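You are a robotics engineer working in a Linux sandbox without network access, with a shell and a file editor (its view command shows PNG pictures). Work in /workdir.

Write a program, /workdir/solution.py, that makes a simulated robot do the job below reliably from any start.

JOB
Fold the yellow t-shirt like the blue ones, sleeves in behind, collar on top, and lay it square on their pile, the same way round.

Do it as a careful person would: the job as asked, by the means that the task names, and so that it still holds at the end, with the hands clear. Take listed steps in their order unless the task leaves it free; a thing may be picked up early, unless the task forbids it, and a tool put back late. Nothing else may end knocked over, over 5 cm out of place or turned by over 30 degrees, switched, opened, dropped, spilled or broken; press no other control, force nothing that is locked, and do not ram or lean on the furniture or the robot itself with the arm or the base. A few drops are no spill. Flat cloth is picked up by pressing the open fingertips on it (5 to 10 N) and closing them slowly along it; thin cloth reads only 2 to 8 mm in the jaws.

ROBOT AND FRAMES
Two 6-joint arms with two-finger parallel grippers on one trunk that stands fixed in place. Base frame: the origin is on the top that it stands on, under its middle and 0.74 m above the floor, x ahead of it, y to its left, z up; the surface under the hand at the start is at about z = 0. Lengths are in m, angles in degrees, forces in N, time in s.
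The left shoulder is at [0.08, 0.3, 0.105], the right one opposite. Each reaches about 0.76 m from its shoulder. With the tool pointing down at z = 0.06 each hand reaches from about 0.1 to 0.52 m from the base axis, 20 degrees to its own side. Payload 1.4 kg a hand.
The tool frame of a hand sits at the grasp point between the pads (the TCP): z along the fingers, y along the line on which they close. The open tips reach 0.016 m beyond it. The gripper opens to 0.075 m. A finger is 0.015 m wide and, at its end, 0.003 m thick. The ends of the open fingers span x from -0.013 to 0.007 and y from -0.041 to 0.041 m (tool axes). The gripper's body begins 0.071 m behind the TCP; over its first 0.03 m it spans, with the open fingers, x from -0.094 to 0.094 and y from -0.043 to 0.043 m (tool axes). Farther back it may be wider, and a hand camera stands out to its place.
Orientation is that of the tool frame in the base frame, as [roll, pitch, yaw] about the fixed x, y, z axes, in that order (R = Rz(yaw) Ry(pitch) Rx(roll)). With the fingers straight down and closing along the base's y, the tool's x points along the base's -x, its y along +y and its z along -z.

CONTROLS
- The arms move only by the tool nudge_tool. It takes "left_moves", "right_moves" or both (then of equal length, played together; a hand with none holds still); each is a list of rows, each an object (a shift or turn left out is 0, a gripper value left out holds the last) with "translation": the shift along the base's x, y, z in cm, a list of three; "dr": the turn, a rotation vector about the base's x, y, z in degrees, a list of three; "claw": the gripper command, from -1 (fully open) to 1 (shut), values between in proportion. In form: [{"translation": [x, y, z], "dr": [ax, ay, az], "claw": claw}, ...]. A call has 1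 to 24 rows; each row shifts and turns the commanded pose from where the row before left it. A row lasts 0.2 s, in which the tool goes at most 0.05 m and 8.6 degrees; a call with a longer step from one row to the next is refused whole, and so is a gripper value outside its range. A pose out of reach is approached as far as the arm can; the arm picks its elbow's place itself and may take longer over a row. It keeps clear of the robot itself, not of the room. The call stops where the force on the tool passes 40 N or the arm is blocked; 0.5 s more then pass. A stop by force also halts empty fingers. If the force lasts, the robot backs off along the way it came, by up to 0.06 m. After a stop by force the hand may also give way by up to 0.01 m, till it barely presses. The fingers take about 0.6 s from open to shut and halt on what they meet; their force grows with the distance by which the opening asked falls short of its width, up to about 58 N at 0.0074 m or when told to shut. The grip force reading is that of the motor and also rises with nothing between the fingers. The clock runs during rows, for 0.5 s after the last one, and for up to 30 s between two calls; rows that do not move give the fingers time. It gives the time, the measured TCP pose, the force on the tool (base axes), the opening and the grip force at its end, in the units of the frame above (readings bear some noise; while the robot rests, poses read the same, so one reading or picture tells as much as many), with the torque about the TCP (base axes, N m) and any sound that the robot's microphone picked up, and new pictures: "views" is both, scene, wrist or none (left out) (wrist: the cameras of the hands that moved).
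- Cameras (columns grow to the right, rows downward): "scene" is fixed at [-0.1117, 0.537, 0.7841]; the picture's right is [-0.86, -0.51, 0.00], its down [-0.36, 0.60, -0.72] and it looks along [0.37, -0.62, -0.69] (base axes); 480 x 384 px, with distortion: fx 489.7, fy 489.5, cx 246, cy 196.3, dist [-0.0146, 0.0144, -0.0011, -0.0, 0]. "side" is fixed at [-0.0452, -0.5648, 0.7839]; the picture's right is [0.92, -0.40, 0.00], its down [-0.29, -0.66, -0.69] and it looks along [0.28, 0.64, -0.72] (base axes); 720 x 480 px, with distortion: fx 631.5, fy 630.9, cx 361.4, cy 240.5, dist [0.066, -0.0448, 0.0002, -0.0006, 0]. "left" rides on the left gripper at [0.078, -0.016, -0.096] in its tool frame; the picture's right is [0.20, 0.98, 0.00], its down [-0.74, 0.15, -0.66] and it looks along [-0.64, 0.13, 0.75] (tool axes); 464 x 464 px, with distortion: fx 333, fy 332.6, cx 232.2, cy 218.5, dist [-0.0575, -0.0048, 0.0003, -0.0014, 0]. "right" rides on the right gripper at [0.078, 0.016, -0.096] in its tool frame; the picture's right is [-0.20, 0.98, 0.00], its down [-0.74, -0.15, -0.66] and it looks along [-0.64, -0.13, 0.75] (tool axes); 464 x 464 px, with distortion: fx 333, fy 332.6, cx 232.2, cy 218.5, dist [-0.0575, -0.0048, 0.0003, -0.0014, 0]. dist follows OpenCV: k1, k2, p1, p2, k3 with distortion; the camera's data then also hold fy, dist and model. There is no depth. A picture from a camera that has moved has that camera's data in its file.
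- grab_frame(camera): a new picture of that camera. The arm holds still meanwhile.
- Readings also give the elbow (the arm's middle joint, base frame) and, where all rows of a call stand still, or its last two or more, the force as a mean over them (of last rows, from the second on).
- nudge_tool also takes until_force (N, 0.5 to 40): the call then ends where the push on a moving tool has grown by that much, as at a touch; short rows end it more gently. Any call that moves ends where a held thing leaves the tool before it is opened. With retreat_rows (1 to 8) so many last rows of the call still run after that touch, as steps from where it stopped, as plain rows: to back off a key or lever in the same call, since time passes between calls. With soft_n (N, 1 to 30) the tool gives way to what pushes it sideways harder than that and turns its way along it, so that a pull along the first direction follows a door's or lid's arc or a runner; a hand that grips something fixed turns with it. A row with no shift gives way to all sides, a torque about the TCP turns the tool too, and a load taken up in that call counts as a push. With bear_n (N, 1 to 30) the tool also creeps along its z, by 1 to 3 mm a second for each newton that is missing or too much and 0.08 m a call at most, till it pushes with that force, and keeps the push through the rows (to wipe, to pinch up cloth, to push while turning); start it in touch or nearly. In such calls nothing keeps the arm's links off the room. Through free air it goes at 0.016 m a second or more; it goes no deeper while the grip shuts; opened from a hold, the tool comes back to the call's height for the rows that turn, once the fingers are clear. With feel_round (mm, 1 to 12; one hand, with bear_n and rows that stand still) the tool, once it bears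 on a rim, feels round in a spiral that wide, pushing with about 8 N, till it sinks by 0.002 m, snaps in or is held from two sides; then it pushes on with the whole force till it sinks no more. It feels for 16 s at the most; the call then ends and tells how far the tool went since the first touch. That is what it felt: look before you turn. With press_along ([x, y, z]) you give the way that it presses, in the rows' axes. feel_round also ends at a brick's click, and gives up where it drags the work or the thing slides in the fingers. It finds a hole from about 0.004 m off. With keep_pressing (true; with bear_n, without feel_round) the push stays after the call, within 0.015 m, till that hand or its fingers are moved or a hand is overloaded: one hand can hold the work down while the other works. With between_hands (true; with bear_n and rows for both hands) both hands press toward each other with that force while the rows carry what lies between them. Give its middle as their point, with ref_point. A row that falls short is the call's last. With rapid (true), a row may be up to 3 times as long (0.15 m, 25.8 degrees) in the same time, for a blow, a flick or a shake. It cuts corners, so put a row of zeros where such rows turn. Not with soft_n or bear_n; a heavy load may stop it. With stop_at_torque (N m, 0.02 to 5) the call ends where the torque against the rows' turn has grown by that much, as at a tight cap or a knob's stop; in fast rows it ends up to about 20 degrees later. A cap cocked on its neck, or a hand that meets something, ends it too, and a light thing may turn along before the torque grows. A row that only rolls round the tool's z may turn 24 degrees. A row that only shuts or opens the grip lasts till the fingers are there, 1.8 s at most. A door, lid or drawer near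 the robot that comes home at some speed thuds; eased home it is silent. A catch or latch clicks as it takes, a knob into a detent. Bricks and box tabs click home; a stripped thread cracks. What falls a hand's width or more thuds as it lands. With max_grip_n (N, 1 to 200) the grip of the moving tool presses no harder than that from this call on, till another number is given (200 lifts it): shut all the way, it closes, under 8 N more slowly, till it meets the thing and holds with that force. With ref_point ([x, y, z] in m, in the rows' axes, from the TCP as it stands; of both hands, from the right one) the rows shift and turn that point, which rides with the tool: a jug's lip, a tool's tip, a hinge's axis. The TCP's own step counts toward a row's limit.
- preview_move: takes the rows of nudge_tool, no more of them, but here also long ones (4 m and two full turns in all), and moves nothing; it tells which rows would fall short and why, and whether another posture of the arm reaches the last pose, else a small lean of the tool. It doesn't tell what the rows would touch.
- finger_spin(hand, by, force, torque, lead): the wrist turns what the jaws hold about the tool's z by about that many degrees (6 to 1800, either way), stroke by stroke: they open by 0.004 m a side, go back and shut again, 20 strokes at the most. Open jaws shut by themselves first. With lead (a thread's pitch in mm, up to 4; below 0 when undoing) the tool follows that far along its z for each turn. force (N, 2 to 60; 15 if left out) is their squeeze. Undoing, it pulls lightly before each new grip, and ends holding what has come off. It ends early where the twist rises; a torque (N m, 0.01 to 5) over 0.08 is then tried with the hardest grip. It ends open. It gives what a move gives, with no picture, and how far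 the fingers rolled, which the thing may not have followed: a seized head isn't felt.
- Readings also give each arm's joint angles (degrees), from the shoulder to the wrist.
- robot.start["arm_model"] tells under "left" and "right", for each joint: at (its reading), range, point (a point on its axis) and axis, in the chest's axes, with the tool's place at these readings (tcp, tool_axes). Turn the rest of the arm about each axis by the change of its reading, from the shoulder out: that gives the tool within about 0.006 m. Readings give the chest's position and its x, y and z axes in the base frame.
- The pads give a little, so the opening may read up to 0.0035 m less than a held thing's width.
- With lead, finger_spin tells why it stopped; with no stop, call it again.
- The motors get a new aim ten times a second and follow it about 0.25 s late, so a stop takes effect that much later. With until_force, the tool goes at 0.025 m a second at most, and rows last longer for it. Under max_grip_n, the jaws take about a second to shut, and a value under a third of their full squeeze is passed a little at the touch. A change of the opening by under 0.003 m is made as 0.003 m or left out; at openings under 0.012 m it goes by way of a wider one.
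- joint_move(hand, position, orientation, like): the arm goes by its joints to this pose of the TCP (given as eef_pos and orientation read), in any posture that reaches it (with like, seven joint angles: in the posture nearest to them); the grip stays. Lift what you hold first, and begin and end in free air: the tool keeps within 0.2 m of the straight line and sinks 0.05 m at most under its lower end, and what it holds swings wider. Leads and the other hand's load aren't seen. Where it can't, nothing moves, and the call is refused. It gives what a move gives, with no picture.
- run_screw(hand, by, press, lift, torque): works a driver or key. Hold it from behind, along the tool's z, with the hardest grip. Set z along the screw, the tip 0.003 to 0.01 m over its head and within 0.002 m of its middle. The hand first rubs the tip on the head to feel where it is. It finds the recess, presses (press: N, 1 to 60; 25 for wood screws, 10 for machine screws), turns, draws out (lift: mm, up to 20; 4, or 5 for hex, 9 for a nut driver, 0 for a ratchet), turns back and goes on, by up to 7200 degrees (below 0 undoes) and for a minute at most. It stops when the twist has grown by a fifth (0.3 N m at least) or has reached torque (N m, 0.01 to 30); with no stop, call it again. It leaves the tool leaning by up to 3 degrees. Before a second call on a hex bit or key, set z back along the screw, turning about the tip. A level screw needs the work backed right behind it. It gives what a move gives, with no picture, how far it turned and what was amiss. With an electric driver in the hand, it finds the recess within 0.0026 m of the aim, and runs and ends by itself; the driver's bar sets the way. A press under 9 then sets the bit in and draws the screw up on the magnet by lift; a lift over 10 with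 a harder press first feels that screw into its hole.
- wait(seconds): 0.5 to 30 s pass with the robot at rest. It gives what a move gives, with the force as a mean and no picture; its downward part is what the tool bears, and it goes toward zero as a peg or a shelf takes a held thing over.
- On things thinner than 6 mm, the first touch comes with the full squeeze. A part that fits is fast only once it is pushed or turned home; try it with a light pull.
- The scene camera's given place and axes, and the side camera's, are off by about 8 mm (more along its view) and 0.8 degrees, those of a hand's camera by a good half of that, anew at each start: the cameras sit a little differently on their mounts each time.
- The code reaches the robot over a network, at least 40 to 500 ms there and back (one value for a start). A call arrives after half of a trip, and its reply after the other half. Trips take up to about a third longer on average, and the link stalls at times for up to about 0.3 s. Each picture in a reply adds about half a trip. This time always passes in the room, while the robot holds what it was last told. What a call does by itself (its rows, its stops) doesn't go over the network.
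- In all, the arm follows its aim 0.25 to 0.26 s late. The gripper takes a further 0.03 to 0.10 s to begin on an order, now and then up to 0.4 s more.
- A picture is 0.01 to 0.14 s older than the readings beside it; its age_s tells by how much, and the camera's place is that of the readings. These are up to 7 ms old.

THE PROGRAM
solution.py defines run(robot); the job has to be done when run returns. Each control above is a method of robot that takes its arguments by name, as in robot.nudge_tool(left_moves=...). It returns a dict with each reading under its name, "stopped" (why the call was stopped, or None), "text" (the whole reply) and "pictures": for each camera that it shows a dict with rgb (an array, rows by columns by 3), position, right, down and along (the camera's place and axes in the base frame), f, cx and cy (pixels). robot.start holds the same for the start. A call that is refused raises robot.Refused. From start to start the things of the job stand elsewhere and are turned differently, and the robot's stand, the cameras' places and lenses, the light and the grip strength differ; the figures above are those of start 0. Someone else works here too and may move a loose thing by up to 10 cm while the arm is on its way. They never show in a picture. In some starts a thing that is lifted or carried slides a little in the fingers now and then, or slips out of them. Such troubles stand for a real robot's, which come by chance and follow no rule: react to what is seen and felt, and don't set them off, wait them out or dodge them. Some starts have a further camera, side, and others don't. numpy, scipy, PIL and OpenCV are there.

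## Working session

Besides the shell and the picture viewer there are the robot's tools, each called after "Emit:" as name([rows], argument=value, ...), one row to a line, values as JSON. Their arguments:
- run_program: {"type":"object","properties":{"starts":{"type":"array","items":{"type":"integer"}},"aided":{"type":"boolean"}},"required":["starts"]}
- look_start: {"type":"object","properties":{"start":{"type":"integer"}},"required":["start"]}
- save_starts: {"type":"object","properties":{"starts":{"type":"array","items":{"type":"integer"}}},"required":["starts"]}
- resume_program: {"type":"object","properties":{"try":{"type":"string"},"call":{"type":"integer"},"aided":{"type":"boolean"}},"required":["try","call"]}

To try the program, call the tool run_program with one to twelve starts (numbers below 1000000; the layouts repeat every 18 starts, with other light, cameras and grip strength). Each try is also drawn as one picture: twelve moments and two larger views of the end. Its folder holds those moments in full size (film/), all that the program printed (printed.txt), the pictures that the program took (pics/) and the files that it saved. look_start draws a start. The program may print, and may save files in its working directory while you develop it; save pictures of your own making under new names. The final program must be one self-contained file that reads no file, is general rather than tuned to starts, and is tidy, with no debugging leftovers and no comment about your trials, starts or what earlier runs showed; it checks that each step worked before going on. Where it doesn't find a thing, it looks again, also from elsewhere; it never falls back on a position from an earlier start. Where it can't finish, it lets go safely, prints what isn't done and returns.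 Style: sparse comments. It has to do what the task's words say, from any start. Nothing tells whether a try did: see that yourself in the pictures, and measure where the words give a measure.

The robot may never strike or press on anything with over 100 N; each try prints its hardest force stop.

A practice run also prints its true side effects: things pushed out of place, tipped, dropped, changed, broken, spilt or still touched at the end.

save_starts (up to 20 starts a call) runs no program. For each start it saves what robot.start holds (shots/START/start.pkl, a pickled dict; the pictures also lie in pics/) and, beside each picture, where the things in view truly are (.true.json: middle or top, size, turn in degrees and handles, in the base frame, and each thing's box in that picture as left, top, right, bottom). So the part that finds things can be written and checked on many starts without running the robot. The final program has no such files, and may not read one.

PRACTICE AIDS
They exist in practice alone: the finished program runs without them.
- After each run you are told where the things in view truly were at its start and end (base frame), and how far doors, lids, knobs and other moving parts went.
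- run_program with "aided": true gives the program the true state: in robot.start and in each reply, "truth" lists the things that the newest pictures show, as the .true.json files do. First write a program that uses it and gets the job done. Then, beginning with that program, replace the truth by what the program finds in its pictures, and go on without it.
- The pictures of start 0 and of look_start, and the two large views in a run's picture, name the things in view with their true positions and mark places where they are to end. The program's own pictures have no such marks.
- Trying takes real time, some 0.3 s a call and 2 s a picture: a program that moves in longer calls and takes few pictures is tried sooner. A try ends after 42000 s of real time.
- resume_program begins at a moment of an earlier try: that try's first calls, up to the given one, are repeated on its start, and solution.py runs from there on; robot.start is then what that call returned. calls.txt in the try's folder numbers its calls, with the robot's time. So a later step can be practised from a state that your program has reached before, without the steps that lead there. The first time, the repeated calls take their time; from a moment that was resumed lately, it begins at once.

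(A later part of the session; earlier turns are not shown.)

```bash
cd /workdir; cat src/a_kin.py src/b_plan.py
```

```text
"""Spreads the yellow t-shirt, folds it and lays it on the pile of blue ones."""
from functools import lru_cache
from itertools import combinations, product

import cv2
import numpy as np
from scipy import ndimage
from scipy.optimize import least_squares, minimize
from scipy.spatial.transform import Rotation as Rot

HANDS = ('left', 'right')
SIDE = {'left': 1, 'right': -1}
UP = np.array([0, 0, 1.])


class Unfinished(Exception):
    pass


def unit(v):
    v = np.asarray(v, float)
    return v / (np.linalg.norm(v, axis=-1, keepdims=True) + 1e-12)


def dist(a, b):
    return np.linalg.norm(np.asarray(a) - b, axis=-1)


def dot(a, b):
    return (a * b).sum(-1)


def heading(a):
    return np.stack([np.cos(a), np.sin(a)], -1)


def angle(v):
    return np.arctan2(v[..., 1], v[..., 0])


def across(v):
    return np.stack([-v[..., 1], v[..., 0]], -1)


def rotated(p, a):
    c, s = np.cos(a), np.sin(a)
    return np.stack([c * p[..., 0] - s * p[..., 1], s * p[..., 0] + c * p[..., 1]], -1)


def wrap(a, period=2 * np.pi):
    return (a + period / 2) % period - period / 2


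def at(p, z=0.):
    p = np.asarray(p, float)
    return np.stack(np.broadcast_arrays(p[..., 0], p[..., 1], z), -1)


# Arm geometry. Joint angles are in degrees, without the fixed third reading.

LOW = np.array([-148, -88, 24, -88, 2, -118.])
HIGH = np.array([173, 118, 175, 88, 178, 118.])
UPPER_ARM, FOREARM, CRANK, WRIST = .264, .245, .06, .074
HAND = np.array([.044, 0, .1663])
TIP = np.array([-.003, 0, .016])
HAND_BALLS = np.array(
    [(x, s * y, z, r) for x, y, z, r in ((-.006, .028, .001, .012), (-.005, .037, -.031, .013), (-.005, .049, -.062, .013),
                                         (-.043, .034, -.062, .016), (-.08, .049, -.061, .014)) for s in (1, -1)]
    + [(-.078, 0, -.072, .024), (-.01, 0, -.07, .018), (-.043, 0, -.105, .029), (-.043, 0, -.145, .032),
       (.005, -.003, -.117, .012), (.045, -.01, -.115, .012), (.084, -.019, -.11, .014)])
ARM = len(HAND_BALLS)
RADII = np.r_[HAND_BALLS[:, 3], .029, .037, .053, .046, .046, .06, .046, .046, .046, .053, .055, .051]
BASE = np.array([.05, .122, .064])
POLE = np.array([(-.004, 0, .027, .063), (-.005, 0, .082, .042)]
                + [(-.022 * i, 0, .1 + .05 * i, min(.024 + .004 * i, .039)) for i in range(1, 10)])


def foot(h):
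    return np.array([.06, .3 * SIDE[h], .105])


def forward(h, q):
    """TCP position, tool axes, and the shoulder, elbow, two wrist centres and wrist bracket."""
    s = SIDE[h]
    q = np.radians(q)[..., None]
    out = at(heading(-s * q[..., 0, 0]))
    left = np.cross(UP, out)

    def link(a):
        return np.sin(a) * out + np.cos(a) * UP

    shoulder = foot(h) + .02 * out
    elbow = shoulder + UPPER_ARM * link(q[..., 1, :])
    a = q[..., 1, :] + q[..., 2, :]
    wrist = elbow + FOREARM * link(a) + CRANK * link(a - np.pi / 2)
    a = a + q[..., 3, :]
    palm = wrist + WRIST * link(a)
    b, c = s * (q[..., 4, :] - np.pi / 2), -s * q[..., 5, :]
    z, x = np.cos(b) * link(a) + np.sin(b) * left, link(a + np.pi / 2)
    x = np.cos(c) * x + np.sin(c) * np.cross(z, x)
    R = np.stack([x, np.cross(z, x), z], -1)
    bracket = palm + .02 * link(a) + .078 * link(a - np.pi / 2)
    return palm + R @ HAND, R, np.stack([shoulder, elbow, wrist, palm, bracket], -2)


def inverse(h, p, R):
    """Joint angles for a TCP pose; out of reach, the elbow comes out straight."""
    s, z = SIDE[h], R[..., 2]
    w = p - R @ HAND - foot(h)
    out = at(heading(angle(w)))
    b = np.arcsin(np.clip(dot(z, np.cross(UP, out)), -1, 1))
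    a = (np.arctan2(dot(z, out), z[..., 2]) + 1.2) % (2 * np.pi) - 1.2
    r, t = dot(w, out) - .02 - WRIST * np.sin(a), w[..., 2] - WRIST * np.cos(a)
    fore = np.hypot(FOREARM, CRANK)
    k = np.arccos(np.clip((r * r + t * t - UPPER_ARM ** 2 - fore ** 2) / (2 * UPPER_ARM * fore), -1, 1))
    q1 = np.arctan2(r, t) - np.arctan2(fore * np.sin(k), UPPER_ARM + fore * np.cos(k))
    q2 = k + np.arctan2(CRANK, FOREARM)
    x = np.cos(a)[..., None] * out - np.sin(a)[..., None] * UP
    c = np.arctan2(dot(R[..., 0], np.cross(z, x)), dot(R[..., 0], x))
    return np.degrees(np.stack([-s * angle(w), q1, q2, a - q1 - q2, s * b + np.pi / 2, -s * c], -1))


def slack(q):
    return np.minimum(q - LOW, HIGH - q)


def balls(h, p, R, joints):
    """Middles of the balls that stand for a hand and its arm."""
    shoulder, elbow, wrist, palm, bracket = np.moveaxis(joints, -2, 0)
    arm = [bracket, palm, wrist] + [wrist + (elbow - wrist) * t for t in (.25, .5, .75)]
    arm += [elbow + (shoulder - elbow) * t for t in (0, .28, .56, .82, 1)] + [shoulder - .06 * UP]
    hand = p[..., None, :] + (HAND_BALLS[:, :3] * (1, SIDE[h], 1)) @ np.swapaxes(R, -1, -2)
    return np.concatenate([hand, np.stack(arm, -2)], -2)


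def body(h, q):
    return balls(h, *forward(h, q))


def gaps(a, radii_a, b, radii_b):
    """For each ball of the first set, its gap to the second set."""
    squares = dot(a, a)[..., :, None] + dot(b, b)[..., None, :] - 2 * a @ np.swapaxes(b, -1, -2)
    return (np.sqrt(abs(squares)) - radii_b).min(-1) - radii_a


def gaps_between(a, b):
    return gaps(a, RADII, b, RADII)


def gap_to_bases(p):
    d = np.stack([abs(p[..., 0] - .06), abs(abs(p[..., 1]) - .3), p[..., 2]], -1) - BASE
    return dist(np.maximum(d, 0), 0) + np.minimum(d.max(-1), 0)


def gaps_to_body(a):
    hand, radii = a[..., :ARM + 1, :], RADII[:ARM + 1]
    return np.concatenate([gaps(a[..., :ARM + 6, :], RADII[:ARM + 6], POLE[:, :3], POLE[:, 3]),
                           gaps(hand, radii, a[..., ARM + 7:, :], RADII[ARM + 7:]), gap_to_bases(hand) - radii], -1)


# Motion planning. A move is a list of key poses for both hands, solved together in joint space.

PARKED = np.array([-25, -35, 100, 60, 90, 0.])
MARGIN = .012
# Weights on the fingertips' place, on the jaws' being level, on their direction and on the fingers' lean; then a pinch's mark.
LOOSE, RELEASE, PINCH = range(3)
APART = np.array([(200, 2, 2, 1, 0), (1e3, 15, 4, 2, 0), (1e3, 50, 4, 2, 1)])
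SIDE_BY_SIDE = np.array([(300, 2, 3, 2, 0), (1e3, 1, 4, 3, 0), (1e3, 50, 3, 3, 1)])
PAIR = .13


def key(tip=None, jaws=None, weights=APART[LOOSE], lean=-UP, floor=-1., give=1e3):
    """Fingertip place, closing direction and finger direction wanted of a hand, with their weights."""
    weights = weights * (tip is not None) * (1, 1, jaws is not None, 1, 1)
    return np.r_[UP if tip is None else tip, (1, 0) if jaws is None else unit(jaws), unit(lean), weights, floor, 1 / give]


def idle():
    return key(floor=.14, give=25)


def hinge(x):
    return np.maximum(x, 0)


def leaning(R):
    return np.arccos(np.clip(-R[..., 2, 2], -1, 1))


def aimed(p, R, k):
    """The fingertips' place; a twisted pinch catches the cloth to one side of it."""
    y, jaws = R[..., :2, 1], k[..., 3:5]
    return p + R @ TIP + at(.014 * (k[..., 12] * dot(y, jaws) * dot(y, across(jaws)))[..., None] * across(jaws))


def aim_errors(q, R, k):
    y = R[..., 1]
    turned = np.stack([k[..., 9] * y[..., 2], k[..., 10] * dot(y[..., :2], across(k[..., 3:5])),
                       k[..., 12] * 30 * hinge(leaning(R) - .42), hinge(50 - q[..., 2]) / 10], -1)
    return np.concatenate([turned, k[..., 11:12] * (R[..., 2] - k[..., 5:8]), hinge(8 - slack(q))], -1)


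def arm_errors(h, q, k, ground, margin):
    p, R, joints = forward(h, q)
    tip, b = aimed(p, R, k), balls(h, p, R, joints)
    bulk, radii = b[..., 4:ARM + 3, :], RADII[4:ARM + 3]
    low = ground(bulk[..., :2], radii + .01) + radii + .016 - bulk[..., 2]
    errors = [k[..., 8:9] * (tip - k[..., :3]), aim_errors(q, R, k), 200 * hinge(k[..., 13:14] - tip[..., 2:]),
              (q - PARKED) * k[..., 14:], 400 * hinge(margin - gaps_to_body(b)), 300 * hinge(low),
              300 * hinge(.04 - dot(joints[..., 3, :] - foot(h), unit(joints[..., 0, :] - foot(h))))[..., None]]
    return np.concatenate(errors, -1), b


def refine(Q, keys, ground, margin, ends=(None, None), stride=35):
    """Levenberg-Marquardt on all key poses at once. Q is keys by 12 joint angles."""
    n = len(Q)
    steps = np.diff(np.eye(n + 2), axis=0)[(ends[0] is None):n + 1 - (ends[1] is None)] / stride
    pads = [np.zeros(12) if e is None else e for e in ends]

    def errors(Q):
        (e1, b1), (e2, b2) = (arm_errors(h, Q[..., 6 * i:6 * i + 6], keys[h], ground, margin)
                              for i, h in enumerate(HANDS))
        return np.concatenate([e1, e2, 400 * hinge(margin - gaps_between(b1, b2))], -1)

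    def jerks(Q):
        return steps @ np.vstack([pads[0], Q, pads[1]])

    def total(Q):
        return (errors(Q) ** 2).sum() + (jerks(Q) ** 2).sum()

    smooth = np.kron(steps[:, 1:-1].T @ steps[:, 1:-1], np.eye(12))
    cost, damping = total(Q), .01
    for _ in range(25):
        e = errors(Q + np.vstack([np.zeros(12), .02 * np.eye(12)])[:, None])
        J = (e[1:] - e[0]).transpose(1, 0, 2) / .02
        H = smooth.copy()
        for i in range(n):
            H[12 * i:12 * i + 12, 12 * i:12 * i + 12] += J[i] @ J[i].T
        slope = (np.einsum('nij,nj->ni', J, e[0]) + steps[:, 1:-1].T @ jerks(Q)).ravel()
        for _ in range(7):
            trial = Q - np.linalg.solve(H + damping * np.eye(12 * n), slope).reshape(n, 12)
            gain = cost - total(trial)
            if gain > 0:
                Q, cost, damping = trial, cost - gain, damping / 4
                break
            damping *= 5
        if gain < .002 * cost and damping < .01 or gain <= 0:
            break
    return Q, cost


def tool_axes(jaws, tilt, lean=0., towards=None):
    """Fingers down and closing along the azimuth `jaws`, tilted about that line, then leant towards a heading."""
    y = at(heading(jaws))
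    z = np.sin(tilt)[..., None] * np.cross(y, UP) - np.cos(tilt)[..., None] * UP
    R = np.stack([np.cross(y, z), np.broadcast_to(y, z.shape), z], -1)
    return R if towards is None else Rot.from_rotvec(lean[:, None] * np.cross(towards, UP)).as_matrix() @ R


def guesses(h, keys, twist):
    """Rough joint paths for one hand, one for each way round of the jaws."""
    keys = [np.r_[k[:3], heading(angle(k[3:5]) + twist), k[5:]] for k in keys]
    turn, tilt, lean = np.radians(list(product(range(-90, 91, 30), range(-50, 81, 10), range(0, 81, 16)))).T
    found = []
    for flip in (0, np.pi):
        path, total = [], 0
        for k in keys:
            if not k[8]:
                path.append(PARKED)
                continue
            out = unit(at(k[:2] - foot(h)[:2]))
            R = tool_axes((angle(k[3:5]) if k[10] else angle(out) + np.pi / 2) + flip + turn, tilt, lean, out)
            q = inverse(h, k[:3] - R @ TIP, R)
            step = abs(q - path[-1]) if path else 35 * turn[:, None]
            cost = (aim_errors(q, R, k) ** 2).sum(-1) + ((step / 35) ** 2 + (hinge(step - 60) / 4) ** 2).sum(-1)
            path.append(q[cost.argmin()])
            total += cost.min()
        found.append((total, np.clip(path, LOW, HIGH)))
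    return [path for total, path in found if total < min(f[0] for f in found) + 60]


def solve(keys, ground, margin, fine=(), close=False):
    """Postures for the keys of one hand or both, and those keys, with one more halfway to each that `fine` lists."""
    n = len(next(iter(keys.values())))
    for ks in keys.values():
        for a, b in zip(ks, ks[1:]):
            b[3:5] *= 1 if a[3:5] @ b[3:5] >= 0 else -1
    twists, stride = ((0, .5, -.5), 15) if close else ((0,), 30)
    starts = [np.hstack(pair) for twist in twists for pair in product(
        *(guesses(h, keys[h], twist) if h in keys else [np.tile(PARKED, (n, 1))] for h in HANDS))]
    keys = {h: np.array(keys.get(h, [idle()] * n)) for h in HANDS}
    found = sorted((refine(Q, keys, ground, margin, stride=stride) for Q in starts), key=lambda f: f[1])[:3]
    if len(fine):
        keys = {h: halved(k, fine) for h, k in keys.items()}
        found = [refine(halved(Q, fine), keys, ground, margin, stride=.7 * stride) for Q, _ in found]
    Q, cost = min(found, key=lambda f: f[1] + 4e4 * hinge(.005 - clearance(between(f[0]))))
    return Q, keys, cost


def halved(rows, fine):
    return np.insert(rows, fine, (rows[fine - 1] + rows[fine]) / 2, 0)


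def between(Q):
    return np.linspace(Q, Q[np.r_[1:len(Q), -1]], 4, endpoint=False)


def tips(Q):
    poses = [forward(h, Q[..., 6 * i:6 * i + 6]) for i, h in enumerate(HANDS)]
    return np.stack([p + R @ TIP for p, R, _ in poses], -2)


def clearance(Q):
    a, b = (body(h, Q[..., 6 * i:6 * i + 6]) for i, h in enumerate(HANDS))
    limits = slack(Q.reshape(-1, 6)).min()
    return min(gaps_between(a, b).min(), gaps_to_body(a).min(), gaps_to_body(b).min(), limits / 200)


def transit(start, end, ground, margin):
    """A clear joint path between two postures in free air."""
    n = int(abs(end - start).max() / 14) + 3
    t = np.linspace(0, 1, n + 2)[1:-1, None]
    heights = np.minimum(tips(start)[:, 2], tips(end)[:, 2])
    keys = {h: np.array([key(floor=min(z, .14))] * n) for h, z in zip(HANDS, heights)}
    found = []
    for detours in ((0, 0), (.5, .5), (.8, 0), (0, .8)):
        bulge = np.repeat(detours, 6) * np.sin(np.pi * t)
        Q = (start + (end - start) * t) * (1 - bulge) + np.tile(PARKED, 2) * bulge
        Q, cost = refine(Q, keys, ground, margin + .004, (start, end), 20)
        lack = hinge(min(.007, clearance(np.array([start, end]))) - clearance(between(np.vstack([start, Q, end]))))
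        found.append((cost + 4e4 * lack, Q))
        if lack < .001:
            break
    return np.vstack([min(found, key=lambda f: f[0])[1], end])


def reach_table():
    """How awkward a level pinch is, by distance from the arm's foot and by the jaws' angle to that line."""
    r, jaws, tilt = np.meshgrid(np.arange(0, 1, .01), np.radians(np.arange(0, 181, 10)),
                                np.radians(np.arange(-28, 37, 4)), indexing='ij')
    cost = 99.
    for turn, flip in product((0, -.3, .3, -.6, .6), (0, np.pi)):
        R = tool_axes(jaws + turn + flip, tilt)
        q = inverse('left', at(foot('left')[:2] + r[..., None] * (1, 0)) - R @ TIP, R)
        awkward = (tilt / .65) ** 2 + 4 * turn ** 2 + hinge(8 - slack(q).min(-1)) / 2
        awkward[:26] += (hinge(MARGIN - gaps_to_body(body('left', q[:26])).min(-1)) / .006) ** 2
        cost = np.minimum(cost, awkward.min(-1))
    r = r[..., 0]
    return cost + (hinge(.2 - r) / .06) ** 2 + (hinge(r - .57) / .025) ** 2


REACH = reach_table()


def reach_cost(h, p, jaws=None):
    out = p - foot(h)[:2]
    turn = 90 + 0 * p[..., 0] if jaws is None else np.degrees(angle(jaws) - angle(out)) % 180
    cost = REACH[np.round(dist(out, 0) * 100).astype(int).clip(0, 99), np.round(turn / 10).astype(int)]
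    cramped = hinge(.165 - dist(p, 0)) / .018, hinge(.08 - p[..., 0]) / .025, hinge(.065 - gap_to_bases(at(p))) / .01
    return cost + sum(c ** 2 for c in cramped)


def crossing_cost(left, right):
    """Grows as the arms, reaching for these two places, come in each other's way."""
    def gap(p, a, b):
        return dist(p, a + (b - a) * np.clip(dot(p - a, b - a) / (dot(b - a, b - a) + 1e-9), 0, 1)[..., None])

    a, b = foot('left')[:2], foot('right')[:2]
    cost = 50 * ((angle(left - a) < angle(right - a)) & (angle(right - b) > angle(left - b)))
    for p, arm in ((left, (b, right)), (right, (a, left))):
        apart = gap(p, *arm)
        cost = cost + np.maximum(hinge(np.clip(.75 * dist(left, right), .08, .16) - apart) / .015,
                                 hinge(.126 + .44 * hinge(dist(*arm) - .43) - apart) / .036) ** 2
    return cost


def holding_cost(hands, places, jaws):
    """Cost of holding one or two places with these hands."""
    cost = sum(reach_cost(*part) for part in zip(hands, places, jaws))
    return cost + (crossing_cost(*(places[hands.index(h)] for h in HANDS)) if len(hands) == 2 else 0)


def choices(count):
    return [HANDS, HANDS[::-1]] if count == 2 else [(h,) for h in HANDS]


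def easiest(*stations):
    """Least cost of taking the same hands through stations of (places, jaws)."""
    return np.minimum(*(sum(holding_cost(hands, *s) for s in stations) for hands in choices(len(stations[0][0]))))


def wrist_turn(h, start, jaws, end, turn):
    """Cost of the wrist's roll for turning the jaws by an angle on the way between two places."""
    bearings = [angle(p - foot(h)[:2]) for p in (start, end)]
    first, roll = wrap(angle(jaws) - bearings[0] + np.pi / 2, np.pi), turn - wrap(bearings[1] - bearings[0])
    most = np.min([np.maximum(abs(first + a), abs(first + a + roll)) for a in (-np.pi, 0, np.pi)], 0)
    return (hinge(most - 1.8) / .1) ** 2


PAIR_PLACES = np.stack(np.meshgrid(np.arange(.08, .63, .02), np.arange(-.44, .45, .02), indexing='ij'), -1)


@lru_cache
def pair_table():
    """How awkward two pinches side by side are, by the way that the pair faces and by its middle."""
    twist, tilt, flip = np.radians(list(product(range(-36, 37, 12), (-42, -30, -20, -10, 0, 10, 20, 30, 42), (0, 180)))).T
    ranks, table = np.unique(np.geomspace(1, 3000, 60).astype(int)) - 1, np.full((24, *PAIR_PLACES.shape[:2]), 99.)
    for i in range(10):
        way = heading(np.radians(15 * i))
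        k, R = key(UP, way, SIDE_BY_SIDE[PINCH]), tool_axes(angle(way) + twist + flip, tilt)
        poses = {h: at(s * PAIR / 2 * across(way)) - aimed(0, R, k) for h, s in SIDE.items()}
        a, b = (balls(h, poses[h], R, np.zeros((len(R), 5, 3)))[:, :ARM] for h in HANDS)
        m, n = np.nonzero([gaps(one, RADII[:ARM], b, RADII[:ARM]).min(-1) > MARGIN - .003 for one in a])
        for j, row in enumerate(at(PAIR_PLACES)[:, :, None]):
            costs, bodies, axes = [], [], np.broadcast_to(R, (len(row), *R.shape))
            for h in HANDS:
                q = inverse(h, row + poses[h], R)
                cost, parts = (aim_errors(q, axes, k) ** 2).sum(-1) + hinge(36 - q[..., 2]) ** 2, body(h, q)
                cost[cost < 99] += (hinge(MARGIN - gaps_to_body(parts[cost < 99]).min(-1)) / .002) ** 2
                costs.append(cost)
                bodies.append(parts)
            cost = costs[0][:, m] + costs[1][:, n]
            live = np.nonzero(cost.min(1) < 99)[0][:, None]
            best = np.argsort(cost[live[:, 0]])[:, ranks]
            gap = gaps_between(bodies[0][live, m[best]], bodies[1][live, n[best]]).min(-1)
            table[i, j, live[:, 0]] = (cost[live, best] + (hinge(MARGIN - gap) / .002) ** 2).min(-1).clip(0, 99)
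        table[-i] = table[i, :, ::-1]
    return np.pad(table, ((0, 1), (0, 0), (0, 0)), 'wrap')


def pair_cost(middle, way):
    """Cost of holding side by side, with the left hand on the left as seen along `way`."""
    index = [np.degrees(angle(way)) % 360 / 15, *np.moveaxis((middle - PAIR_PLACES[0, 0]) / .02, -1, 0)]
    index = np.array(np.broadcast_arrays(*index))
    return ndimage.map_coordinates(pair_table(), index.reshape(3, -1), order=1, cval=99).reshape(index.shape[1:])
```

```bash
cd /workdir; cat src/c_cam.py
```

```text
# Cameras. Every picture is mapped onto one grid on the table: rows run along x, columns along y.

CELL = .002
ORIGIN = np.array([-.1, -.62])
GRID = ORIGIN + CELL * np.stack(np.mgrid[:430, :620], -1)
TO_STAND = np.minimum(dist(GRID, 0) - .07, gap_to_bases(at(GRID)))
PAST_FINGERS = np.array([(0, 0), (464, 0), (464, 322), (337, 172), (299, 176), (286, 336), (235, 336), (215, 364),
                         (130, 360), (165, 148), (127, 135), (0, 243)])
JOINT_DOUBT = np.array([.4, .5, .5, 2.2, 2.2, 2.4])
PLAY = np.array([.3, .2, .2, .25, .25, .25])


def cells(p):
    return (np.asarray(p)[..., :2] - ORIGIN) / CELL


def lookup(field, p):
    i = ((p - ORIGIN) / CELL + .5).astype(np.int32)
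    return field[i[..., 0].clip(0, field.shape[0] - 1), i[..., 1].clip(0, field.shape[1] - 1)]


def fill(*polygons):
    mask = np.zeros(GRID.shape[:2], np.uint8)
    for polygon in polygons:
        cv2.fillPoly(mask, [np.round(cells(polygon)[:, ::-1] * 8).astype(np.int32)], 1, shift=3)
    return mask > 0


def morph(mask, op, radius):
    disc = cv2.getStructuringElement(cv2.MORPH_ELLIPSE, (2 * round(radius / CELL) + 1,) * 2)
    return cv2.morphologyEx(mask.astype(np.uint8), op, disc) > 0


def depth_in(mask):
    """Distance to the mask's edge, positive inside."""
    inside, outside = (cv2.distanceTransform(m.astype(np.uint8), cv2.DIST_L2, 5) for m in (mask, ~mask))
    return np.clip((inside - outside) * CELL, -1, 1)


def largest(mask):
    n, labels, stats, _ = cv2.connectedComponentsWithStats(mask.astype(np.uint8))
    return labels == 1 + stats[1:, 4].argmax() if n > 1 else mask


def blur(a, sigma, weight=None):
    if weight is None:
        return cv2.GaussianBlur(a.astype(np.float32), (0, 0), sigma)
    return blur(a * weight, sigma) / (blur(weight, sigma) + 1e-4)


def backlash(h, q):
    """The shoulder falls back through its play when the arm's weight lies behind it."""
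    p, _, joints = forward(h, q)
    weight = dot(np.array([1.1, .7, .9, .2]) @ (np.vstack([joints[1:4], p]) - joints[0]), unit(joints[0] - foot(h)))
    return np.array([0, -.55 * (weight < 0), 0, 0, 0, 0])


class View:
    def __init__(self, name, reply):
        picture = reply['pictures'][name]
        self.name, self.rgb = name, np.ascontiguousarray(picture['rgb'])
        self.lens = picture['f'], picture.get('fy', picture['f']), picture['cx'], picture['cy']
        self.distortion = picture.get('dist', np.zeros(5))
        u, _, v = np.linalg.svd([picture[k] for k in ('right', 'down', 'along')])
        self.read = self.eye, self.axes = np.array(picture['position'], float), u @ v
        self.open = np.ones(self.rgb.shape[:2], np.uint8)
        if name in HANDS:
            self.joints = np.delete(reply[name + '_joint angles'], 2)
            self.backlash = backlash(name, self.joints)
            outline = (PAST_FINGERS - (232, 0)) * (SIDE[name], 1) + (232, 0)
            self.open = cv2.fillPoly(0 * self.open, [outline], 1)
        rows, columns = np.indices(self.open.shape)[:, ::4, ::4]
        sight = unit(at(np.stack([columns, rows], -1) - self.lens[2:], self.lens[0])) @ self.axes
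        for h in HANDS:
            p, R, joints = forward(h, np.delete(reply[h + '_joint angles'], 2))
            first = (ARM + 8) * (h == name)
            parts, radii = balls(h, p, R, joints)[first:] - self.eye, (RADII[first:] + .02).clip(0, .05)
            hidden = (hinge(sight @ parts.T) ** 2 > dot(parts, parts) - radii ** 2).any(-1)
            self.open &= cv2.resize(1 - hidden.astype(np.uint8), self.open.shape[::-1])

    def corrected(self, own, arm=None):
        """Camera place and axes, given the errors of this view and of its arm in standard deviations."""
        eye, axes = self.read
        if self.name not in HANDS:
            return eye + .006 * own[:3], axes @ Rot.from_rotvec(.009 * own[3:]).as_matrix()
        p0, R0, _ = forward(self.name, self.joints)
        p, R, _ = forward(self.name, self.joints + JOINT_DOUBT * arm[:6] + PLAY * own + self.backlash)
        mount = Rot.from_rotvec(.005 * arm[12:]).as_matrix()
        return p + .004 * arm[6:9] + R @ ((eye - p0) @ R0 + .003 * arm[9:12]), axes @ R0 @ mount @ R.T

    def pixels(self, P):
        X = (P - self.eye) @ self.axes.T
        x, y = np.moveaxis(X[..., :2] / np.maximum(X[..., 2:], 1e-3), -1, 0).clip(-1.5, 1.5)
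        (k1, k2, p1, p2, k3), (fx, fy, cx, cy), r = self.distortion, self.lens, x * x + y * y
        g = 1 + r * (k1 + r * (k2 + r * k3))
        return (fx * (x * g + 2 * p1 * x * y + p2 * (r + 2 * x * x)) + cx,
                fy * (y * g + p1 * (r + 2 * y * y) + 2 * p2 * x * y) + cy)

    def warp(self, image, P):
        u, v = self.pixels(P)
        return cv2.remap(image, u.astype(np.float32), v.astype(np.float32), cv2.INTER_LINEAR)

    def overhead(self, z=0.):
        """The picture laid on the grid at height z, and where it shows the grid."""
        P = at(GRID, z)
        seen = (self.warp(self.open * 255, P) > 250) & (dist(P, self.eye) < 3 * self.eye[2])
        return self.warp(self.rgb, P), seen & ((P - self.eye) @ self.axes[2] > .05)

    def rays(self, p):
        X = (at(p) - self.eye) @ self.axes.T
        return X / X[:, 2:]


def grain(view):
    """The table's grain as this view shows it, with even contrast."""
    image, seen = view.overhead()
    r, g, b = np.moveaxis(image.astype(np.float32) + 4, -1, 0)
    wood = morph((r > 1.03 * g) & (g > 1.05 * b) & (b > .42 * g) & (g > 30), cv2.MORPH_CLOSE, .002)
    wood = morph(wood & seen, cv2.MORPH_ERODE, .004)
    shade = np.log(g + b)
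    lines = (blur(shade, .9, wood) - blur(shade, 5, wood)) * wood
    return lines / np.sqrt(blur(lines ** 2, 18, wood) + 1e-5), wood


def landmarks(view):
    lines, wood = grain(view)
    sift = cv2.SIFT_create(2500, contrastThreshold=.03, edgeThreshold=25)
    points, looks = sift.detectAndCompute(np.clip(128 + 50 * lines, 0, 255).astype(np.uint8),
                                          morph(wood, cv2.MORPH_ERODE, .004).astype(np.uint8))
    data = np.array([(*k.pt[::-1], np.radians(k.angle), np.log(k.size)) for k in points]).reshape(-1, 4)
    return ORIGIN + CELL * data[:, :2], looks, data[:, 2], data[:, 3]


def pair_up(a, b):
    if min(len(a[0]), len(b[0])) < 15:
        return None
    unlike = (a[1] ** 2).sum(1)[:, None] + (b[1] ** 2).sum(1) - 2 * a[1] @ b[1].T
    for axis in range(2):
        unlike[abs(a[0][:, axis, None] - b[0][:, axis]) > .11] = np.inf
    j = unlike.argmin(1)
    i = np.nonzero((unlike.argmin(0)[j] == np.arange(len(j))) & (unlike.min(1) < 300 ** 2)
                   & (abs(wrap(a[2] - b[2][j])) < .45) & (abs(a[3] - b[3][j]) < .4))[0]
    if len(i) < 15:
        return None
    _, agree = cv2.findHomography(a[0][i], b[0][j[i]], cv2.RANSAC, .004, maxIters=4000)
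    if agree is None or agree.sum() < max(14, .15 * len(i)):
        return None
    i = i[agree.ravel() > 0]
    i = i[np.linspace(0, len(i) - 1, min(len(i), 40)).astype(int)]
    return a[0][i], b[0][j[i]]


def calibrate(views):
    """Bundle adjustment on the table's grain. Returns each arm's errors and moves the views to their true places."""
    marks = [landmarks(v) for v in views]
    links = []
    for i, j in combinations(np.argsort([v.eye[2] for v in views]), 2):
        pair = pair_up(marks[i], marks[j])
        if pair is not None:
            links.append((np.full(len(pair[0]), i), np.full(len(pair[0]), j), views[i].rays(pair[0]),
                          views[j].rays(pair[1])))
    x = np.zeros(30 + 6 * len(views))

    def poses(x):
        arms = dict(zip(HANDS, x[:30].reshape(2, 15)))
        return [v.corrected(own, arms.get(v.name)) for v, own in zip(views, x[30:].reshape(-1, 6))]

    def misfit(flat):
        eyes, axes = flat[:, :3], flat[:, 3:].reshape(-1, 3, 3)
        d = np.einsum('ni,nij->nj', near_rays, axes[near])
        X = np.einsum('nij,nj->ni', axes[far], eyes[near] - d * eyes[near, 2:] / d[:, 2:] - eyes[far])
        return X[:, :2] / X[:, 2:] - far_rays[:, :2]

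    def errors(x):
        return misfit(np.array([np.r_[eye, axes.ravel()] for eye, axes in poses(x)]))

    if links:
        near, far, near_rays, far_rays = map(np.concatenate, zip(*links))
        for i, spread in enumerate((.05, .02, .01, .005, .003, .003, .003)):
            e = errors(x)
            if i in (0, 2):
                J = np.stack([errors(x + d) - e for d in .01 * np.eye(len(x))], -1).reshape(-1, len(x)) / .01
            w = np.repeat(1 / (spread ** 2 + (e ** 2).sum(1) / 2), 2)
            x = x - np.linalg.solve((J.T * w) @ J + np.eye(len(x)), (J.T * w) @ e.ravel() + x)
    for v, (eye, axes) in zip(views, poses(x)):
        v.eye, v.axes = eye, axes
    return dict(zip(HANDS, x[:30].reshape(2, 15)))


def register(view, marks, arm):
    """Takes up the play of the joints by fitting a hand camera's view to the known grain of the table."""
    pair = pair_up(landmarks(view), marks)
    if pair is None:
        return
    rays = view.rays(pair[0])

    def errors(own):
        view.eye, view.axes = view.corrected(own, arm)
        return np.r_[np.arcsinh((view.rays(pair[1]) - rays)[:, :2].ravel() / .004), own]

    errors(least_squares(errors, np.zeros(6), max_nfev=15).x)


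def table_top(views):
    """The convex region in which pairs of views agree on the grain."""
    grains = [grain(v) for v in views]
    agree = np.zeros(GRID.shape[:2], bool)
    for (u, (a, wa)), (v, (b, wb)) in combinations(zip(views, grains), 2):
        if dist(u.eye, v.eye) > .15:
            both = wa & wb
            likeness = blur(a * b * both, 6) / np.sqrt(blur(a * a * both, 6) * blur(b * b * both, 6) + 1e-3)
            agree |= morph((likeness > .62) & both, cv2.MORPH_OPEN, .016)
    agree = largest(morph(agree, cv2.MORPH_DILATE, .02)) & agree
    points = np.vstack([GRID[agree], [(-.05, .36), (-.05, -.36), (.12, .36), (.12, -.36), (.45, 0)]])
    hull = fill(cv2.convexHull(points.astype(np.float32))[:, 0])
    return depth_in(hull) > .022


class Colours:
    """Yellowness, blueness, redness and brightness of a view laid on the grid, set against the table's colour."""

    def __init__(self, view, z):
        image, seen = view.overhead(z)
        r, g, b = np.moveaxis(np.log(blur(image, .6) + 4), -1, 0)
        glare = image[..., 0] > 250
        wood = seen & ~glare & (r - b > .4) & (g > 3.6) & (g - b - .8 * (r - g) < .6) & (dist(GRID, (.28, 0)) < .38)
        red, warm = (np.median((r - g)[wood]), np.median((g - b)[wood])) if wood.any() else (.3, .45)
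        self.red = np.where(glare, hinge(r - g - red), r - g - red)
        self.yellow = (g - b - warm - .8 * self.red - 2.5 * hinge(-.2 - self.red)) * (g > 2.9)
        self.blue, self.light, self.seen = (b - r) * (g > 3.1), g, seen & (image[..., 1] < 250)


def clutter(views):
    """Where things lie that are neither table nor t-shirt."""
    maps = [Colours(v, .015) for v in views]
    odd = sum((abs(m.red) > .17) & (m.yellow < .2) & (m.blue < 0) & m.seen for m in maps)
    odd = (odd > .7 * sum(m.seen for m in maps)) & (odd > 1) & (TO_STAND > .03)
    return morph(morph(odd, cv2.MORPH_CLOSE, .008), cv2.MORPH_OPEN, .018)


class Frame:
    """Axes on the table; also takes arrays of them."""

    def __init__(self, origin, u, v):
        self.origin, self.u, self.v = origin, u, v

    def __call__(self, p):
        return self.origin + self.direction(p)

    def __getitem__(self, i):
        return Frame(self.origin[i], self.u[i], self.v[i])

    def direction(self, d):
        return d[0] * self.u + d[1] * self.v

    def own(self, p):
        return (p - self.origin) @ np.array([self.u, self.v]).T


def upright(origin, v):
    return Frame(origin, -across(v), v)


def fit_box(points, way):
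    """Middle, direction (the one nearest to `way`) and size of the tightest rectangle round nearly all points."""
    turns = heading(angle(way) + np.radians(np.arange(-45, 45, .5)))
    spans = np.array([np.percentile(points @ t.T, (2, 98), axis=0) for t in (across(turns), turns)])
    sizes = (spans[:, 1] - spans[:, 0]) / .96
    best = sizes.prod(0).argmin()
    return spans[..., best].mean(1) @ [across(turns[best]), turns[best]], turns[best], sizes[:, best]


def nearby(origin, v, reach, turn):
    """Frames shifted and turned a little from this one, and how far each has moved."""
    x, y, a = (g.ravel() for g in np.meshgrid(*(np.linspace(-d, d, n) for d, n in ((reach, 31), (reach, 31), (turn, 21)))))
    return upright(origin + np.c_[x, y], rotated(v, a)), dist(np.c_[x, y, .15 * a], 0)


def symmetric(half):
    return np.vstack([half, half[-2::-1] * (-1, 1)])


def along(polygon, step):
    ends = np.vstack([polygon, polygon[:1]])
    run = np.r_[0, np.cumsum(dist(ends[1:], ends[:-1]))]
    return np.stack([np.interp(np.arange(0, run[-1], step), run, c) for c in ends.T], -1)


def folded_pattern():
    """Places on a folded t-shirt that look bright or dark: either side of its edge and of its collar's seam."""
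    edge = along(symmetric(np.array([(.073, -.086), (.081, .068), (.057, .079), (.045, .095), (0, .088)])), .013)
    seam = symmetric(np.array([(.05, .068), (.042, .056), (.033, .046), (.023, .039), (.012, .034), (0, .033)]))
    inward = unit((0, .085) - seam)
    parts = ((.94 * edge, 1), (1.06 * edge, -1), (.6 * edge[::2], .7), (seam, -4), (seam + .01 * inward, 2),
             (seam - .01 * inward, 2))
    return np.vstack([np.c_[points, np.full(len(points), weight)] for points, weight in parts])


class Pile:
    """The blue pile, by the middle of its top t-shirt and the direction of that one's collar."""
    HEIGHT, SIZE, PATTERN = .04, np.array([.18, .199]), folded_pattern()

    def __init__(self, views, table, before=None):
        maps = [Colours(v, .036) for v in views]
        blue = [(m.blue > -.04) & m.seen for m in maps]
        bare = sum((m.blue < -.15) & (m.yellow < .15) & m.seen for m in maps)
        seen = sum(m.seen for m in maps)
        relief = sum((blur(m.light, 1, k) - blur(m.light, 5, k)).clip(-.05, .05) * k for m, k in zip(maps, blue))
        relief = (20 * relief - bare) / (seen + .3)
        self.mask = (sum((m.blue > .03) & m.seen for m in maps) > .6 * seen) & morph(table, cv2.MORPH_DILATE, .05)
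        self.mask = largest(morph(self.mask, cv2.MORPH_OPEN, .008))

        def search(middle, way, reach, turn):
            frames, _ = nearby(middle, way, reach, turn)
            field = blur(relief, max(.6, 14 * reach))
            score = sum(weight * lookup(field, frames(p)) for *p, weight in self.PATTERN) / len(self.PATTERN)
            if before:
                score -= .8 * dist(frames.origin, before.middle) + .1 * dist(frames.v, before.way)
            return score.max(), frames.origin[score.argmax()], frames.v[score.argmax()]

        if before:
            found = [search(before.middle, before.way, *span) for span in ((.03, .2), (.12, .6))]
        else:
            middle = GRID[self.mask if self.mask.any() else table].mean(0)
            found = [search(middle, heading(a), .04, .4) for a in np.arange(8) * np.pi / 4]
        self.score, self.middle, self.way = max((search(*f[1:], .01, .06) for f in found), key=lambda f: f[0])
        self.frame = upright(self.middle, self.way)
        self.shown = ((sum(blue) + bare)[self.outside(GRID) < .01] > 0).mean()

    def outside(self, p):
        d = abs(self.frame.own(p[..., :2])) - self.SIZE / 2
        return dist(hinge(d), 0) + np.minimum(d.max(-1), 0)
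```

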